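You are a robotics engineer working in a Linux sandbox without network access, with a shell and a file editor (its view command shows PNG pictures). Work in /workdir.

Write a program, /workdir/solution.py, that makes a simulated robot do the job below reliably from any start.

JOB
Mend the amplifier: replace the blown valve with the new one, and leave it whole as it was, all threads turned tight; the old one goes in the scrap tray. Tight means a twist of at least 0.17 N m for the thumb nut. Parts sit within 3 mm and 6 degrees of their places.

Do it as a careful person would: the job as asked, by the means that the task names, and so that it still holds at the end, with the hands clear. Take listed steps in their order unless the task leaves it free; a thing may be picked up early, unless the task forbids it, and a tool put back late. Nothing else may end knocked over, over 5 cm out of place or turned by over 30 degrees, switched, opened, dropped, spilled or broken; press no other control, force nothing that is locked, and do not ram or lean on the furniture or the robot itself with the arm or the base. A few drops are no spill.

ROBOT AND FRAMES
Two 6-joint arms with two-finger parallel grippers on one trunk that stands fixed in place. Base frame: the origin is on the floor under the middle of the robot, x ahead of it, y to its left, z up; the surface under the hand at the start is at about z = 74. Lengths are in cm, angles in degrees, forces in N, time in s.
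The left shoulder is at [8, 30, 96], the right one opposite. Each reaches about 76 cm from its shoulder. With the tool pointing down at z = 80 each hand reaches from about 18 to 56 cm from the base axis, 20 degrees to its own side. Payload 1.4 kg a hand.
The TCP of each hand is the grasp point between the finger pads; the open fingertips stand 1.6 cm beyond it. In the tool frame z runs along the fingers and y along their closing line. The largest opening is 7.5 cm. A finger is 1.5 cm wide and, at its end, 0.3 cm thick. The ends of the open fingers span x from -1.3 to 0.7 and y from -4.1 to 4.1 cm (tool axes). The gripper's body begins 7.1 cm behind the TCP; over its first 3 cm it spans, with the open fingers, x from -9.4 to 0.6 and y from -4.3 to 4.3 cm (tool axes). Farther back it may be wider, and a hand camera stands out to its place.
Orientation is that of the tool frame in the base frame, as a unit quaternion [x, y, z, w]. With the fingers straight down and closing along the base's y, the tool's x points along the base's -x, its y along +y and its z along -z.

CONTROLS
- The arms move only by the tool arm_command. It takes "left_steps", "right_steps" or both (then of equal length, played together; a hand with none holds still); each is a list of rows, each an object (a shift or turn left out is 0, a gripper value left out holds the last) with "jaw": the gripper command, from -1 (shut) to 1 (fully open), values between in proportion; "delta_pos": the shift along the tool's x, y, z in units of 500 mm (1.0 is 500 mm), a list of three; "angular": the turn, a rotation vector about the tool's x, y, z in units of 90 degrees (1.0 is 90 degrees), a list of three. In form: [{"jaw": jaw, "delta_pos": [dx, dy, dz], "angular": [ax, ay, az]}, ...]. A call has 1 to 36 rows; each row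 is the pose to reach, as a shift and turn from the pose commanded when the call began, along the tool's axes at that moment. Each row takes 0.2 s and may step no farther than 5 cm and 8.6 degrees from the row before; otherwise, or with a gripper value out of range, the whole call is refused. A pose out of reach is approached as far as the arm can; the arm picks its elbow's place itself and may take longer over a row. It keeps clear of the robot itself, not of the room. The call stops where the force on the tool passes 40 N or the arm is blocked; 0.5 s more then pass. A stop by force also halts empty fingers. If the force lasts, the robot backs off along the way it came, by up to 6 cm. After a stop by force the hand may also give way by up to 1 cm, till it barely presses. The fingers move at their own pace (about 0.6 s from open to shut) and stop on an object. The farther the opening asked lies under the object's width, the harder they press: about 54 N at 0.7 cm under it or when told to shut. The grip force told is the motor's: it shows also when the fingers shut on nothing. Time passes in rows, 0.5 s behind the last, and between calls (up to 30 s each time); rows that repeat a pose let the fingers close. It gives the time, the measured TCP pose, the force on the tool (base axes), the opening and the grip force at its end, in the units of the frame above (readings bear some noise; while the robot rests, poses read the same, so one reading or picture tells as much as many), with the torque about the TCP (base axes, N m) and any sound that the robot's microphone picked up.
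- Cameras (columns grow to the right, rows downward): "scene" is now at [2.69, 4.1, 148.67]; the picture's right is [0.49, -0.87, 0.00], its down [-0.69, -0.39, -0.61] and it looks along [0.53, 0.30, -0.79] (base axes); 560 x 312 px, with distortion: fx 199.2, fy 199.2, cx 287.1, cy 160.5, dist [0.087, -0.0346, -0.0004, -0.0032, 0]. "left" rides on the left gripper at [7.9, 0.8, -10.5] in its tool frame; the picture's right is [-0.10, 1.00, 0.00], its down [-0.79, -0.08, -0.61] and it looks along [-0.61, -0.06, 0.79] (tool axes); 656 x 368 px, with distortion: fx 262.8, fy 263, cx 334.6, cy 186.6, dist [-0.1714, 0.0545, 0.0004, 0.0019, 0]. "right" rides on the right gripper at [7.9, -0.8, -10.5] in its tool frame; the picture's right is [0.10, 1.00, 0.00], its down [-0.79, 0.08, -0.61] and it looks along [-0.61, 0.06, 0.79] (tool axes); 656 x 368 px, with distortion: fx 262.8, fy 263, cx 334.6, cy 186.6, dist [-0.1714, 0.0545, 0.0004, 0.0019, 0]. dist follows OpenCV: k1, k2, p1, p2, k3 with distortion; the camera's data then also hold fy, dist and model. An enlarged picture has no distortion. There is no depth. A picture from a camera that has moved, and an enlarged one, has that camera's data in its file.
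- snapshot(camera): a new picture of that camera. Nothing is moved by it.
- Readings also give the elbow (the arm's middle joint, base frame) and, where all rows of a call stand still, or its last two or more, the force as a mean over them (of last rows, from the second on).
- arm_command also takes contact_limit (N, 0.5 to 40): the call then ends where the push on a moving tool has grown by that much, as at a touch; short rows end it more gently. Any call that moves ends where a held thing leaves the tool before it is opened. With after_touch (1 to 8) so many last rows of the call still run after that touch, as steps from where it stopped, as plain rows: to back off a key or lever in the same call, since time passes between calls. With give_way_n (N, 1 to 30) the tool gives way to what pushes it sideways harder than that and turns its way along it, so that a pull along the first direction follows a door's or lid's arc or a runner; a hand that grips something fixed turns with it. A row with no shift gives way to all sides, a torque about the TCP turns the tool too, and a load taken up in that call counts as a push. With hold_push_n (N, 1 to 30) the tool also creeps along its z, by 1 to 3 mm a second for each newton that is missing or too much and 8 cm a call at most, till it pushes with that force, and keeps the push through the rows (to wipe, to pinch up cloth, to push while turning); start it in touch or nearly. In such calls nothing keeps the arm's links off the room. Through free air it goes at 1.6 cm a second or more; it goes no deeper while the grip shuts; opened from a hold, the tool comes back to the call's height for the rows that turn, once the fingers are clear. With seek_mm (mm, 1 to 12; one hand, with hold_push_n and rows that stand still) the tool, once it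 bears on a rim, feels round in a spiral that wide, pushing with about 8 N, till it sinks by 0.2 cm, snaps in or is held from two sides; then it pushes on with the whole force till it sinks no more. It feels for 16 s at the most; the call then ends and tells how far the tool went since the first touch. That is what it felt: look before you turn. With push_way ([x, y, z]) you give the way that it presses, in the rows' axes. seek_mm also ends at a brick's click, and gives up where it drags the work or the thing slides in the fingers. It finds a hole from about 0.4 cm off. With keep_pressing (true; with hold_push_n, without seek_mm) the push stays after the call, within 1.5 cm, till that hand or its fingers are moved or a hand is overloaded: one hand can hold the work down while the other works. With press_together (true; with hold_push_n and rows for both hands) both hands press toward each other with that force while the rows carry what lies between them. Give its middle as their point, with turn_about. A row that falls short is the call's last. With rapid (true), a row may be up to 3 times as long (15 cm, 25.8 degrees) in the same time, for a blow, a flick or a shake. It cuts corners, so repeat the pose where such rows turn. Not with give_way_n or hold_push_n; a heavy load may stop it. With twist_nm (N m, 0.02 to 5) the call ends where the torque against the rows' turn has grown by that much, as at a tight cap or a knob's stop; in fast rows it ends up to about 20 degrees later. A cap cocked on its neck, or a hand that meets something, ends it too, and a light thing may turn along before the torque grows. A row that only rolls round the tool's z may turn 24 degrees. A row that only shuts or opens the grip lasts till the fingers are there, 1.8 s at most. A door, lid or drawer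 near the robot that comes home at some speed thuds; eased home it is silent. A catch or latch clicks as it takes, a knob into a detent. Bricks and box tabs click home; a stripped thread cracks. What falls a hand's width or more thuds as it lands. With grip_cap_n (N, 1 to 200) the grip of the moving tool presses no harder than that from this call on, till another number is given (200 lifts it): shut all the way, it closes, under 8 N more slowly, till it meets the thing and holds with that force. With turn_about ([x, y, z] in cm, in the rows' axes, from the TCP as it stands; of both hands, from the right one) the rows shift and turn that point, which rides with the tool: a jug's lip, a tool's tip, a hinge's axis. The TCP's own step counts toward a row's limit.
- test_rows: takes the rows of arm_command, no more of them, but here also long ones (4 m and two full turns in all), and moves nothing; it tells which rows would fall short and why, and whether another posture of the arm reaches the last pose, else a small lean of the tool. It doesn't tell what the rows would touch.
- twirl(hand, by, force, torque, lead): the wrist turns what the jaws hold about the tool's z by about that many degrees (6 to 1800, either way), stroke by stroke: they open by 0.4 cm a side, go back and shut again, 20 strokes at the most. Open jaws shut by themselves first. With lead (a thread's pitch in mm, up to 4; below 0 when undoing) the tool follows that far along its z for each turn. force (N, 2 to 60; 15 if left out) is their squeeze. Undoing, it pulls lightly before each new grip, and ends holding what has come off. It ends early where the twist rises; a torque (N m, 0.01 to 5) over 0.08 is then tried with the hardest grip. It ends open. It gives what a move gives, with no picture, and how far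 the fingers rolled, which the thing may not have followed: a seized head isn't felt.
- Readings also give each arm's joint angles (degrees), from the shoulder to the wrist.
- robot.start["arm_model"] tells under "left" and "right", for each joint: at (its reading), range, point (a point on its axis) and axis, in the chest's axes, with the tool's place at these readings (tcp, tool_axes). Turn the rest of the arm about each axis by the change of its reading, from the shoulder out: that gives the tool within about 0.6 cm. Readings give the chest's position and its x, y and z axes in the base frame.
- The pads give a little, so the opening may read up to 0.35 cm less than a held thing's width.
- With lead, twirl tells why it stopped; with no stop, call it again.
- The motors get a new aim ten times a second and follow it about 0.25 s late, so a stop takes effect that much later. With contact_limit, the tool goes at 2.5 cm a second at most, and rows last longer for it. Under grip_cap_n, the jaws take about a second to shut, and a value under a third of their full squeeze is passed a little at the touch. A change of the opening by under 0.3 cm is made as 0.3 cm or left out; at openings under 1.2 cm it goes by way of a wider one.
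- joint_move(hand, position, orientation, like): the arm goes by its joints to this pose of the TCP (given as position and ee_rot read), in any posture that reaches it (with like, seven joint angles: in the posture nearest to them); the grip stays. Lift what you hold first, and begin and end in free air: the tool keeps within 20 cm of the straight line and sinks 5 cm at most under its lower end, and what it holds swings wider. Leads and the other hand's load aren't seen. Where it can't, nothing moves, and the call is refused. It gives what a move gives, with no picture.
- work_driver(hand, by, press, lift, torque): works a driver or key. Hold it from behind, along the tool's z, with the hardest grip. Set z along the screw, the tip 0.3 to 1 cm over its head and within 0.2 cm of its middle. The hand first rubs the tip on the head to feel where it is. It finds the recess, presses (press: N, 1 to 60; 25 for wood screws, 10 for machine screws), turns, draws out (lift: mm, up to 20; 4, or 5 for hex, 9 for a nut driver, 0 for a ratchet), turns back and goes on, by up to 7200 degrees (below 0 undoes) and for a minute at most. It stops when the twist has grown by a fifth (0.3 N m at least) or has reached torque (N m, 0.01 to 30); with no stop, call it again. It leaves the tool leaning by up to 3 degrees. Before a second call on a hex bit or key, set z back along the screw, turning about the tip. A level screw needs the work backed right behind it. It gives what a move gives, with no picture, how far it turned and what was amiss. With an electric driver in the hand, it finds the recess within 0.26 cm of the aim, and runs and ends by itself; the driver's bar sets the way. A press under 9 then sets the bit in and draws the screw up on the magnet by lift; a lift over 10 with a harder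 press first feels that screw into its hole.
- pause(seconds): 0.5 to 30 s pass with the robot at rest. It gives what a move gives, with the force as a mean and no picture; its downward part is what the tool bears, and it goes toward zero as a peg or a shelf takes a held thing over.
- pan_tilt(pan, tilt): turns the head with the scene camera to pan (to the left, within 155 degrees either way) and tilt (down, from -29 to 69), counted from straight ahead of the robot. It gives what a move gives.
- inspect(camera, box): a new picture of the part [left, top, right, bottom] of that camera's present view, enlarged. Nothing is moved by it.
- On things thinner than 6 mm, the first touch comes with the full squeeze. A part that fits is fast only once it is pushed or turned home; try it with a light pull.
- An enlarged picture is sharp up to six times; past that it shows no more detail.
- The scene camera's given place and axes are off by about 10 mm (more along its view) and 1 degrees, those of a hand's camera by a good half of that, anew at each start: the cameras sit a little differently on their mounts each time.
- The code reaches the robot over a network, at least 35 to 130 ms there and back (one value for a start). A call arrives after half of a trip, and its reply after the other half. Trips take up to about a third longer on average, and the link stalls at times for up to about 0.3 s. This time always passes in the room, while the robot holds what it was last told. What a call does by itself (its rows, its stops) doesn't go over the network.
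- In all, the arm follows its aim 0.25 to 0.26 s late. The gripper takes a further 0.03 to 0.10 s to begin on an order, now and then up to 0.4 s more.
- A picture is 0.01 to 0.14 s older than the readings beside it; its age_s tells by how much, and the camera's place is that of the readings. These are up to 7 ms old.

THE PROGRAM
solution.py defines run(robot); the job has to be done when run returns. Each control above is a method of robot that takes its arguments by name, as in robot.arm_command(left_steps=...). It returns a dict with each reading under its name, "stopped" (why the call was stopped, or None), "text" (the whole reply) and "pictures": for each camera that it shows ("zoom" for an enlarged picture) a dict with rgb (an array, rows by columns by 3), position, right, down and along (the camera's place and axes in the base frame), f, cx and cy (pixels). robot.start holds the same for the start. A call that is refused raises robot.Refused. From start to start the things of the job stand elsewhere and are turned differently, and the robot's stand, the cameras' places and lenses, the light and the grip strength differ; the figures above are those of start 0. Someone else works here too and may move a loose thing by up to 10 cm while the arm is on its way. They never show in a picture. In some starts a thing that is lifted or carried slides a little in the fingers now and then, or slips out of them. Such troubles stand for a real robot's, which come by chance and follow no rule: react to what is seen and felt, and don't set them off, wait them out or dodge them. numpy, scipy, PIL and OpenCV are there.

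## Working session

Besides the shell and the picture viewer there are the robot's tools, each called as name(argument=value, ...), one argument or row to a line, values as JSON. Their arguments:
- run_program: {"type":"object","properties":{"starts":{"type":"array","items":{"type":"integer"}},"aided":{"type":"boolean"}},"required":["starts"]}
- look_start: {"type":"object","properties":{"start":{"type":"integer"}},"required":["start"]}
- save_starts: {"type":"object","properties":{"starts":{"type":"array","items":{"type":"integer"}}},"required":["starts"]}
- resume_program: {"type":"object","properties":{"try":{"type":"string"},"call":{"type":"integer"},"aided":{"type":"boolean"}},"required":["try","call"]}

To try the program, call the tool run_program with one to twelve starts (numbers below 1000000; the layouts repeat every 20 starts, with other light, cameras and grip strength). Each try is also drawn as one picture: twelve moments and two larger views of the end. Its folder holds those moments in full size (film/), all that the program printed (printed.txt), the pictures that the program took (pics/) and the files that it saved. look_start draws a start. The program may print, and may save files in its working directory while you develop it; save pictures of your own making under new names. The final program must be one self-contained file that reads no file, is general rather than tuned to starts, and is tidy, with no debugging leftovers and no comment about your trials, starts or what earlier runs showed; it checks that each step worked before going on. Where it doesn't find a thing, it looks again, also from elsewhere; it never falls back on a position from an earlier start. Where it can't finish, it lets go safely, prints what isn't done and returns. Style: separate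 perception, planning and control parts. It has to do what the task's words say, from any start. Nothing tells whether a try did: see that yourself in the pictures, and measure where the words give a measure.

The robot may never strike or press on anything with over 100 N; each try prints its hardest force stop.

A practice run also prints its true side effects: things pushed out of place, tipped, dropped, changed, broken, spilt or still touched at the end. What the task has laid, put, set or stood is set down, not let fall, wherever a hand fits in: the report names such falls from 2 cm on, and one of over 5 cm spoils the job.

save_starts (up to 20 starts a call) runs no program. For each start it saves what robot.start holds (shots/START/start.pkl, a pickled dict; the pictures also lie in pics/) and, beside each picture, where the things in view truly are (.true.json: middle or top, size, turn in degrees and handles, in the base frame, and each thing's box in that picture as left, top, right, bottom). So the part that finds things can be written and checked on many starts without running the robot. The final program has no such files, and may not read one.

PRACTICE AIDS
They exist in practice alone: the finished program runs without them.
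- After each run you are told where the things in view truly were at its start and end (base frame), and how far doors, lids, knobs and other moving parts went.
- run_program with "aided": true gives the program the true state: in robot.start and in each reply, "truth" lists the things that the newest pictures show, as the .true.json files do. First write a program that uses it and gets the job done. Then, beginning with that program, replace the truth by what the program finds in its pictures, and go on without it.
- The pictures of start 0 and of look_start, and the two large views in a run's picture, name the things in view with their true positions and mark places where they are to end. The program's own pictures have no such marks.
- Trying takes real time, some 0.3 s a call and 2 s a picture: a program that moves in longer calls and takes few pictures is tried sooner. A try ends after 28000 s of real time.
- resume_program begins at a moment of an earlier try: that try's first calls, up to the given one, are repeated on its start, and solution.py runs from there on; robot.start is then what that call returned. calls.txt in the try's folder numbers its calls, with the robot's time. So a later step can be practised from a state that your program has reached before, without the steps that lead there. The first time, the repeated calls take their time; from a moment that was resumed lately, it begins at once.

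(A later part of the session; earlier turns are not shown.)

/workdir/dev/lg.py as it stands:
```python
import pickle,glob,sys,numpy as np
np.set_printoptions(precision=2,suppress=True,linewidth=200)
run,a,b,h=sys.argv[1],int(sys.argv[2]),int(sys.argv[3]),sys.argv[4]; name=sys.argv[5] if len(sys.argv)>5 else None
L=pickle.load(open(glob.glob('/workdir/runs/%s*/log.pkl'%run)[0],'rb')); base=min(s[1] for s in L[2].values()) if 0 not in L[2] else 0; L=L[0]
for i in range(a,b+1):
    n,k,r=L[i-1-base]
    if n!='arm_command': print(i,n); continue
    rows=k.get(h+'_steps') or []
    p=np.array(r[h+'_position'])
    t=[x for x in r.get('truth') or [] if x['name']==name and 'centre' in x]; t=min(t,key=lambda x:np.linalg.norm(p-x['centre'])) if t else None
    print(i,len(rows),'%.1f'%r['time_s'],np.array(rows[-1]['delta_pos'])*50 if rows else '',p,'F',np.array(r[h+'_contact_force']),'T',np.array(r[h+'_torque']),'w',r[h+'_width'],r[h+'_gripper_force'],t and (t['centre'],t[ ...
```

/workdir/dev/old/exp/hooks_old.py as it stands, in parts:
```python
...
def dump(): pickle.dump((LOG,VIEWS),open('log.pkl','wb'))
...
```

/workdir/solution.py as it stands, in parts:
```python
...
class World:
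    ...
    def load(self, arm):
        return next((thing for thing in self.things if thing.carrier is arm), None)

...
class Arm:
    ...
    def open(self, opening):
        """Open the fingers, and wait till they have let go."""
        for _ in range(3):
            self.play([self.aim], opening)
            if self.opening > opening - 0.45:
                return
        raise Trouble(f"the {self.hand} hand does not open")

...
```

```bash
cd /workdir/dev; python3 - <<'E'
import pickle
L=pickle.load(open('/workdir/runs/023_start3/log.pkl','rb'))[0]
n,k,r=L[152]; print(n,{a:(b if a!='left_steps' else b[:2]) for a,b in k.items()}); print(r['text'][:600])
open('/workdir/solution.py','w').write('''K=%r
def run(robot):
    r=robot.arm_command(**K); print(r['stopped'],r['left_width'],r['left_gripper_force'],r['time_s'])
'''%k)
pickle.dump(k,open('k153.pkl','wb'))
E
sed -n 150,155p /workdir/runs/023_start3/calls.txt | cut -c1-200
```

```text
arm_command {'left_steps': [{'delta_pos': [0.003793024426316123, 0.08503227857521331, -0.031044349925411153], 'angular': [-0.010791700671357185, -0.03440849253673068, -0.06347841056174035]}, {'delta_pos': [0.01507849260742546, 0.16368079014765613, -0.06198804350068826], 'angular': [-0.022981654781437735, -0.0702070307984112, -0.1242823592753071]}]}
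time_s: 263.8
left_position: [46.28, 21.16, 102.31]
left_ee_rot: [0.103, 0.981, -0.031, 0.163]
left_contact_force: [-1.3, 0.2, -0.3]
left_torque: [-0.01, -0.01, -0.04]
left_width: 0.0
left_gripper_force: 14.9
left_joint angles: [11.8, 25.1, 0.0, 63.7, 72.2, 88.5, 0.1]
left_elbow: [18.89, 27.29, 119.89]
right_position: [23.55, -54.72, 102.04]
right_ee_rot: [0.485, 0.856, -0.072, 0.167]
right_contact_force: [0.1, -1.1, 0.8]
right_torque: [0.01, 0.03, 0.0]
right_width: 7.51
right_gripper_force: 0.0
right_joint angles: [-55.7, -2.5, 0.0, 97.8, 63.7, 89.0, 3.6]
right_elbow: [6.49, -30.69, 122.4]
le
150 258.9 s arm_command
151 260.5 s arm_command
152 261.4 s arm_command
153 263.8 s arm_command
154 264.6 s arm_command
155 265.7 s arm_command
```

resume_program(
  try="023_start3",
  call=152,
)

```text
start 3: the program ran to its end; ended at 264 s after 1 calls; force stops 0; side effects: none; picture: runs/028_start3/film.png
truly, at the start (base frame, cm): valve amplifier middle [41.4, 11.6, 82.6], turned -74.0 degrees; guard cage middle [37.7, 10.6, 85.7], turned -74.0 degrees; new valve middle [64.3, -11.8, 75.5], turned 54.0 degrees; valve shield middle [37.7, 10.6, 83.8], turned -74.0 degrees; thumb nut middle [35.9, 17.1, 90.6], turned -74.0 degrees; thumb nut middle [39.6, 4.0, 90.6], turned -74.0 degrees; scrap tray top [37.7, -15.8, 74.4], turned 90.0 degrees; transistor middle [39.7, -40.0, 74.7], turned -90.0 degrees; white jack socket middle [45.7, -39.8, 74.7], turned -90.0 degrees; scrap tray middle [37.7, -15.8, 75.5], turned -90.0 degrees; black jack socket middle [51.7, -40.2, 74.7], turned -90.0 degrees; yellow potentiometer middle [39.7, -46.2, 75.7], turned -90.0 degrees; blue potentiometer middle [45.7, -46.2, 75.7], turned -90.0 degrees;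 valve stand middle [51.7, -15.2, 74.9], turned -90.0 degrees; red potentiometer middle [51.7, -46.2, 75.7], turned -90.0 degrees; circuit board middle [44.2, -53.2, 75.6], turned -90.0 degrees
truly, at the end (base frame, cm): valve amplifier middle [41.4, 11.6, 82.6], turned -74.0 degrees; guard cage middle [37.8, 10.6, 85.7], turned -74.0 degrees; new valve middle [64.3, -11.8, 75.5], turned 54.0 degrees; valve shield middle [37.7, 10.6, 83.8], turned -74.0 degrees; thumb nut middle [50.7, 37.2, 74.6], turned 74.0 degrees; thumb nut middle [52.8, 33.0, 74.6], turned -2.0 degrees; scrap tray top [37.7, -15.8, 74.4], turned 90.0 degrees; pedal battery middle [32.7, -53.2, 74.8], turned -90.0 degrees; leaflet middle [68.5, 15.6, 87.3], turned -85.0 degrees; transistor middle [33.7, -46.2, 74.7], turned -90.0 degrees; yellow potentiometer middle [39.7, -46.2, 75.7], turned -90.0 degrees; circuit board middle [44.2, -53.2, 75.6], turned -90.0 degrees; parts rest middle [44.2, -53.2, 74.6], turned -90.0 degrees; pedal base middle [44.2, -64.0, 75.0], turned -90.0 degrees; blue potentiometer middle [45.7, -46.2, 75.7], turned -90.0 degrees; white jack socket middle [45.7, -39.8, 74.7], turned -90.0 degrees
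stopped in row 5 (left hand): the held thing left the tool; the commanded pose is now the measured one 0.0 42.3 263.5
```

```bash
cd /workdir/dev; sed -i 's/r=robot.arm_command(\*\*K)/r=robot.arm_command(left_steps=[dict(x,jaw=-1) for x in K["left_steps"]],grip_cap_n=200)/' ../solution.py; tail -2 ../solution.py | cut -c1-200
```

```text
def run(robot):
    r=robot.arm_command(left_steps=[dict(x,jaw=-1) for x in K["left_steps"]],grip_cap_n=200); print(r['stopped'],r['left_width'],r['left_gripper_force'],r['time_s'])
```

resume_program(
  try="023_start3",
  call=152,
)

```text
start 3: the program ran to its end; ended at 263 s after 1 calls; force stops 0; side effects: none; picture: runs/029_start3/film.png
truly, at the start (base frame, cm): valve amplifier middle [41.4, 11.6, 82.6], turned -74.0 degrees; guard cage middle [37.7, 10.6, 85.7], turned -74.0 degrees; new valve middle [64.3, -11.8, 75.5], turned 54.0 degrees; valve shield middle [37.7, 10.6, 83.8], turned -74.0 degrees; thumb nut middle [35.9, 17.1, 90.6], turned -74.0 degrees; thumb nut middle [39.6, 4.0, 90.6], turned -74.0 degrees; scrap tray top [37.7, -15.8, 74.4], turned 90.0 degrees; transistor middle [39.7, -40.0, 74.7], turned -90.0 degrees; white jack socket middle [45.7, -39.8, 74.7], turned -90.0 degrees; scrap tray middle [37.7, -15.8, 75.5], turned -90.0 degrees; black jack socket middle [51.7, -40.2, 74.7], turned -90.0 degrees; yellow potentiometer middle [39.7, -46.2, 75.7], turned -90.0 degrees; blue potentiometer middle [45.7, -46.2, 75.7], turned -90.0 degrees; valve stand middle [51.7, -15.2, 74.9], turned -90.0 degrees; red potentiometer middle [51.7, -46.2, 75.7], turned -90.0 degrees; circuit board middle [44.2, -53.2, 75.6], turned -90.0 degrees
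truly, at the end (base frame, cm): valve amplifier middle [41.4, 11.6, 82.6], turned -74.0 degrees; guard cage middle [37.8, 10.6, 85.7], turned -74.0 degrees; new valve middle [64.3, -11.8, 75.5], turned 54.0 degrees; valve shield middle [37.7, 10.6, 83.8], turned -74.0 degrees; thumb nut middle [50.7, 37.2, 74.6], turned 74.0 degrees; thumb nut middle [55.0, 9.3, 75.3], turned 26.0 degrees; scrap tray top [37.7, -15.8, 74.4], turned 90.0 degrees; pedal battery middle [32.7, -53.2, 74.8], turned -90.0 degrees; leaflet middle [68.5, 15.6, 87.3], turned -85.0 degrees; transistor middle [33.7, -46.2, 74.7], turned -90.0 degrees; yellow potentiometer middle [39.7, -46.2, 75.7], turned -90.0 degrees; circuit board middle [44.2, -53.2, 75.6], turned -90.0 degrees; parts rest middle [44.2, -53.2, 74.6], turned -90.0 degrees; transistor middle [39.7, -40.0, 74.7], turned -90.0 degrees; pedal base middle [44.2, -64.0, 75.0], turned -90.0 degrees; blue potentiometer middle [45.7, -46.2, 75.7], turned -90.0 degrees
stopped in row 5 (left hand): the held thing left the tool; the commanded pose is now the measured one 0.0 44.8 263.0
```

```bash
cd /workdir/dev; export OMP_NUM_THREADS=1; awk '$1>=427&&$1<=441 || $1>=492&&$1<=500' /workdir/runs/027_start4/trace.txt | sed 's/  */ /g; s/thumb nut/nut/g' | cut -c1-130; python3 lg.py 027_start4 436 441 right "thumb nut"; python3 - <<'E'
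import pickle
L=pickle.load(open('/workdir/runs/027_start4/log.pkl','rb'))[0]
for i in (438,440,441): print(L[i-1][2]['right_joint angles'])
E
```

```text
 427 708.6 found nut at [26.85 -9.78 74.66] err [0.25 0.72 0.06] tilt 180.0/180
 427 708.6 bring(nut, .)
 427 708.6 transfer(nut, .) -> None 
 427 708.6 rescue(nut)
 427 708.6 rescue(nut) -> (right cost 53 open 3.8 pinch [0.09 0.15 0.55] tilt 35,@[ 51.7 -29. 75.6]) cpu 3.8
 428 719.6 !! OUT OF REACH arm can: row 28 (row 28: the arm would meet the robot's body; short by 0.7 cm and 4.0 degrees)
 428 719.6 travel(right, @[26.5 -9.3 80.1], 3.75) -> None 
 429 719.6 fit_resting(view429, nut, @[26.9 -9.8 75.3], 0.60, 4) -> fit 0.92/127 
 429 719.6 sight(nut, right) -> nut at [26.74 -9.7 74.66] err [0.14 0.8 0.06] tilt 180.0/180 
 429 719.6 -> nut at [26.74 -9.7 74.66] err [0.14 0.8 0.06] tilt 180.0/180 
 429 719.6 transfer(nut, .) -> None 
 429 719.6 rescue(nut)
 429 719.6 rescue(nut) -> (right cost 53 open 3.8 pinch [0.04 0.17 0.55] tilt 35,@[ 51.7 -29. 75.6]) cpu 3.8
 430 724.6 travel(right, @[26.4 -9.2 80.1], 3.75) -> None 
 431 724.6 fit_resting(view431, nut, @[26.7 -9.7 75.3], 0.60, 4) -> fit 0.93/134 
 431 724.6 sight(nut, right) -> nut at [26.74 -9.68 74.66] err [0.14 0.82 0.06] tilt 180.0/180 
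 431 724.6 -> nut at [26.74 -9.68 74.66] err [0.14 0.82 0.06] tilt 180.0/180 
 431 724.6 transfer(nut, .) -> None 
 431 724.6 rescue(nut)
 431 724.6 rescue(nut) -> (right cost 53 open 3.8 pinch [0.09 0.15 0.55] tilt 35,@[ 51.7 -29. 75.6]) cpu 3.8
 432 729.4 travel(right, @[26.4 -9.2 80.1], 3.75) -> None 
 433 729.4 fit_resting(view433, nut, @[26.7 -9.7 75.3], 0.60, 4) -> fit 0.93/136 
 433 729.4 sight(nut, right) -> nut at [26.73 -9.64 74.66] err [0.13 0.86 0.06] tilt 180.0/180 
 433 729.4 -> nut at [26.73 -9.64 74.66] err [0.13 0.86 0.06] tilt 180.0/180 
 433 729.4 transfer(nut, .) -> None 
 433 729.4 rescue(nut)
 433 729.4 rescue(nut) -> (right cost 53 open 3.8 pinch [0.06 0.16 0.55] tilt 35,@[ 51.7 -29. 75.6]) cpu 3.9
 434 734.4 travel(right, @[26.4 -9.1 80.1], 3.75) -> None 
 435 734.4 fit_resting(view435, nut, @[26.7 -9.6 75.3], 0.60, 4) -> fit 0.92/135 
 435 734.4 sight(nut, right) -> nut at [26.74 -9.6 74.66] err [0.14 0.9 0.06] tilt 180.0/180 
 435 734.4 -> nut at [26.74 -9.6 74.66] err [0.14 0.9 0.06] tilt 180.0/180 
 435 734.4 transfer(nut, .) -> None 
 435 734.4 rescue(nut)
 435 734.4 rescue(nut) -> (right cost 53 open 3.8 pinch [0.1 0.14 0.55] tilt 35,@[ 51.7 -29. 75.6]) cpu 3.7
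 436 739.1 travel(right, @[26.4 -9.1 80.1], 3.75) -> None 
 437 739.1 fit_resting(view437, nut, @[26.7 -9.6 75.3], 0.60, 4) -> fit 0.93/136 
 437 739.1 sight(nut, right) -> nut at [26.73 -9.6 74.66] err [0.13 0.9 0.06] tilt 180.0/180 
 440 742.0 !! OUT OF REACH arm can: row 1 (row 1: the arm would meet the robot's body; short by 0.3 cm and 1.0 degrees)
 441 742.9 !! OUT OF REACH arm can: row 1 (row 1: the arm would meet the robot's body; short by 0.6 cm and 0.0 degrees)
 441 742.9 !! TROUBLE something keeps the fingers from the nut
 441 742.9 recover(nut)
 441 742.9 back_off()
 492 836.1 release(right, nut) -> nut at [ 52.32 -29.08 74.99] err [ 1.32 0.52 -0.21] tilt 94.8/90 
 492 836.1 -> nut at [ 52.32 -29.08 74.99] err [ 1.32 0.52 -0.21] tilt 90.0/90 
 493 839.2 travel(right, @[ 43.5 -27.5 82.7], 7.50) -> None 
 494 839.2 find_near(right, nut, @[ 51.7 -28.9 75. ]) -> nut at [ 51.57 -28.85 75.23] err [0.57 0.75 0.03] tilt 90.0/90 
 494 839.2 look_closely(nut) -> nut at [ 51.57 -28.85 75.23] err [0.57 0.75 0.03] tilt 90.0/90 
 494 839.2 -> nut at [ 51.57 -28.85 75.23] err [0.57 0.75 0.03] tilt 90.0/90 
 494 839.2 transfer(nut, .) -> None 
 494 839.2 rescue(nut)
 494 839.2 rescue(nut) -> (right cost 47 open 3.8 pinch [0. 0. 0.8] tilt 35,@[ 51.3 -29.1 75.5]) 
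 495 841.7 travel(right, @[ 51.1 -28.7 80.4], 3.75) -> None 
 496 841.7 fit_resting(view496, nut, @[ 50.9 -28.7 75.2], 0.60, 4) -> fit 0.86/142 
 496 841.7 sight(nut, right) -> nut at [ 51.69 -28.73 75.23] err [0.69 0.87 0.03] tilt 90.0/90 
 496 841.7 -> nut at [ 51.69 -28.73 75.23] err [0.69 0.87 0.03] tilt 90.0/90 
 496 841.7 transfer(nut, .) -> None 
 496 841.7 rescue(nut)
 496 841.7 rescue(nut) -> (right cost 47 open 3.8 pinch [0. 0. 0.8] tilt 30,@[ 51.3 -29.1 75.5]) 
 497 843.6 travel(right, @[ 51.3 -28.7 80.5], 3.75) -> None 
 498 843.6 fit_resting(view498, nut, @[ 51. -28.7 75.2], 0.60, 4) -> fit 0.88/142 
 498 843.6 sight(nut, right) -> nut at [ 51.72 -28.85 75.23] err [0.72 0.75 0.03] tilt 90.0/90 
 498 843.6 -> nut at [ 51.72 -28.85 75.23] err [0.72 0.75 0.03] tilt 90.0/90 
 498 843.6 transfer(nut, .) -> None 
 498 843.6 rescue(nut)
 498 843.6 rescue(nut) -> (right cost 47 open 3.8 pinch [0. 0. 0.8] tilt 35,@[ 51.3 -29.1 75.5]) 
 499 845.7 travel(right, @[ 51.3 -28.7 80.4], 3.75) -> None 
 500 845.7 fit_resting(view500, nut, @[ 51.1 -28.7 75.2], 0.60, 4) -> fit 0.87/144 
 500 845.7 sight(nut, right) -> nut at [ 51.72 -28.76 75.23] err [0.72 0.84 0.03] tilt 90.0/90 
 500 845.7 -> nut at [ 51.72 -28.76 75.23] err [0.72 0.84 0.03] tilt 90.0/90 
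 500 845.7 transfer(nut, .) -> None 
 500 845.7 rescue(nut)
 500 845.7 rescue(nut) -> (right cost 47 open 3.8 pinch [0. 0. 0.8] tilt 30,@[ 51.3 -29.1 75.5]) 
436 1 739.1 [-0.03 -0.01  0.01] [ 27.22 -10.39  80.11] F [ 3.1  7.2 -5.1] T [-0.07  0.09 -0.26] w 3.69 0.1 ([26.6, -10.5, 74.6], 16.0, 180)  
437 inspect
438 2 740.4 [-1.16 -0.13  1.6 ] [ 27.23 -10.41  78.61] F [ 0.5 -0.5  2.3] T [ 0.    0.12 -0.1 ] w 3.69 0.1 ([26.6, -10.5, 74.6], 16.0, 180)  
439 1 741.2 [-0.24  0.13  0.11] [ 27.24 -10.41  78.62] F [ 0.  -0.6  2. ] T [ 0.03  0.14 -0.09] w 3.69 0.1 ([26.6, -10.5, 74.6], 16.0, 180)  
440 1 742.0 [-0.25  0.13  0.12] [ 27.24 -10.41  78.62] F [ 0.5 -0.3  0.9] T [ 0.    0.07 -0.14] w 3.69 0.0 ([26.6, -10.5, 74.6], 16.0, 180)  
441 5 742.9 [-2.22  0.27  2.36] [ 27.24 -10.41  78.62] F [ 1.2 -1.1  1.4] T [ 0.03  0.09 -0.12] w 3.69 0.0 ([26.6, -10.5, 74.6], 16.0, 180)  
[66.3, 42.1, 0.0, 111.5, 47.9, 120.0, -58.3]
[66.3, 42.1, 0.0, 111.5, 47.9, 120.0, -58.3]
[66.3, 42.1, 0.0, 111.5, 47.9, 120.0, -58.3]
```

```bash
cd /workdir/dev; ls -la; wc -l p*.py; cat mk.py; ls /workdir/runs | tail -30
```

```text
total 336
drwxr-xr-x 3 agent agent  4096 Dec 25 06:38 .
drwxr-xr-x 7 agent agent  4096 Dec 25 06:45 ..
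-rw-r--r-- 1 agent agent  5614 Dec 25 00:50 D1.pkl
-rw-r--r-- 1 agent agent   519 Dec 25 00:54 DF.pkl
-rw-r--r-- 1 agent agent  3199 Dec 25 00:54 bundle.py
-rw-r--r-- 1 agent agent  1582 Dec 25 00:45 dbg.py
-rw-r--r-- 1 agent agent  2397 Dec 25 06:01 e1.py
-rw-r--r-- 1 agent agent   428 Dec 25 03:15 ed.py
-rw-r--r-- 1 agent agent  1135 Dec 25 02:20 f1.py
-rw-r--r-- 1 agent agent  1443 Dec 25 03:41 fr.py
-rw-r--r-- 1 agent agent  9391 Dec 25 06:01 hooks.py
-rw-r--r-- 1 agent agent  1380 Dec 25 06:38 k153.pkl
-rw-r--r-- 1 agent agent   580 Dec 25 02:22 ld.py
-rw-r--r-- 1 agent agent   939 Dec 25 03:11 lg.py
-rw-r--r-- 1 agent agent  3394 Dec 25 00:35 lib0.py
-rwxr-xr-x 1 agent agent  1034 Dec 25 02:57 mk.py
-rw-r--r-- 1 agent agent  1406 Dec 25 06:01 nut2.py
-rw-r--r-- 1 agent agent  1340 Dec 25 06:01 nutset.py
drwxr-xr-x 3 agent agent  4096 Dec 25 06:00 old
-rw-r--r-- 1 agent agent  4096 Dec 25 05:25 p0_geometry.py
-rw-r--r-- 1 agent agent  2828 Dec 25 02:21 p1_arm.py
-rw-r--r-- 1 agent agent 21573 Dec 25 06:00 p2_fit.py
-rw-r--r-- 1 agent agent  9310 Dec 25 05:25 p2b_search.py
-rw-r--r-- 1 agent agent  6623 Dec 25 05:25 p3_models.py
-rw-r--r-- 1 agent agent  5518 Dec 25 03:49 p4_calib.py
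-rw-r--r-- 1 agent agent  7980 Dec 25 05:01 p5_control.py
-rw-r--r-- 1 agent agent 13126 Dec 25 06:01 p6_world.py
-rw-r--r-- 1 agent agent 32287 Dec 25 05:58 p7_plan.py
-rw-r--r-- 1 agent agent 33789 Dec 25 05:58 p8_skills.py
-rw-r--r-- 1 agent agent  1901 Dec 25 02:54 pl1.py
-rw-r--r-- 1 agent agent  1954 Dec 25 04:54 pl2.py
-rw-r--r-- 1 agent agent  2023 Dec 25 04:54 pl2b.py
-rw-r--r-- 1 agent agent  1019 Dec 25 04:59 pl3.py
-rw-r--r-- 1 agent agent  4282 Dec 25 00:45 poses5.pkl
-rw-r--r-- 1 agent agent  1270 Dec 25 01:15 rect.py
-rw-r--r-- 1 agent agent  1428 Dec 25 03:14 rp.py
-rw-r--r-- 1 agent agent  1483 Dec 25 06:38 slips.py
-rw-r--r-- 1 agent agent  1312 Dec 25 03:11 st1.py
-rw-r--r-- 1 agent agent  2239 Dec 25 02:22 st2.py
-rw-r--r-- 1 agent agent  1027 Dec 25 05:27 st3.py
-rw-r--r-- 1 agent agent  1416 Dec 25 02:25 st4.py
-rw-r--r-- 1 agent agent  1360 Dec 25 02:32 st5.py
-rw-r--r-- 1 agent agent   475 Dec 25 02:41 st6.py
-rw-r--r-- 1 agent agent 10891 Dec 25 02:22 survey.pkl
-rw-r--r-- 1 agent agent   515 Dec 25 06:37 t.py
-rwxr-xr-x 1 agent agent   395 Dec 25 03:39 tr.sh
-rw-r--r-- 1 agent agent   484 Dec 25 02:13 v1.py
-rw-r--r-- 1 agent agent   400 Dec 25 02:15 v2.py
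-rw-r--r-- 1 agent agent  1032 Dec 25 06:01 x_drop.py
-rw-r--r-- 1 agent agent   853 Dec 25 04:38 x_twist.py
   141 p0_geometry.py
    60 p1_arm.py
   433 p2_fit.py
   163 p2b_search.py
   131 p3_models.py
   113 p4_calib.py
   178 p5_control.py
   246 p6_world.py
   620 p7_plan.py
   722 p8_skills.py
    28 pl1.py
    26 pl2.py
    28 pl2b.py
    14 pl3.py
  2903 total
#!/usr/bin/env python3
"""mk.py final | mk.py dev [last=N] [patience=N] [resume=RUN:STEP] [extra.py]"""
import sys,pickle,zlib,base64,glob,os
os.chdir('/workdir/dev')
MODS='p0_geometry p1_arm p2_fit p3_models p2b_search p4_calib p6_world p7_plan p5_control p8_skills'.split()
def source(): return ''.join(open(m+'.py').read() for m in MODS)
if __name__=='__main__':
    s=source()
    if sys.argv[1]=='dev':
        s+=open('hooks.py').read()
        for a in sys.argv[2:]:
            if a.endswith('.py'): s+='\n'+open(a).read(); continue
            k,v=a.split('=')
            if k=='resume':
                r,st=v.split(':'); d=glob.glob('/workdir/runs/%s*'%r)[0]; S=pickle.load(open(d+'/log.pkl','rb'))[2][int(st)]
                s+='\nRESUME=%r\n'%base64.b64encode(zlib.compress(pickle.dumps(S))).decode(); print('resume',os.path.basename(d),'call',S[1])
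            else: s+='\n%s=%s\n'%(k.upper(),v)
    open('../solution.py','w').write(s); exec(compile(s,'solution.py','exec'),{'__name__':'__main__'}); os.system('date')
021_start14
021_start3
021_start6
021_start7
022_start14
022_start3
022_start6
022_start7
023_start10
023_start3
023_start6
023_start7
024_start10
024_start2
024_start4
024_start8
025_start12
025_start2
025_start4
025_start8
026_start25
026_start31
026_start38
026_start40
027_start14
027_start2
027_start4
027_start8
028_start3
029_start3
```

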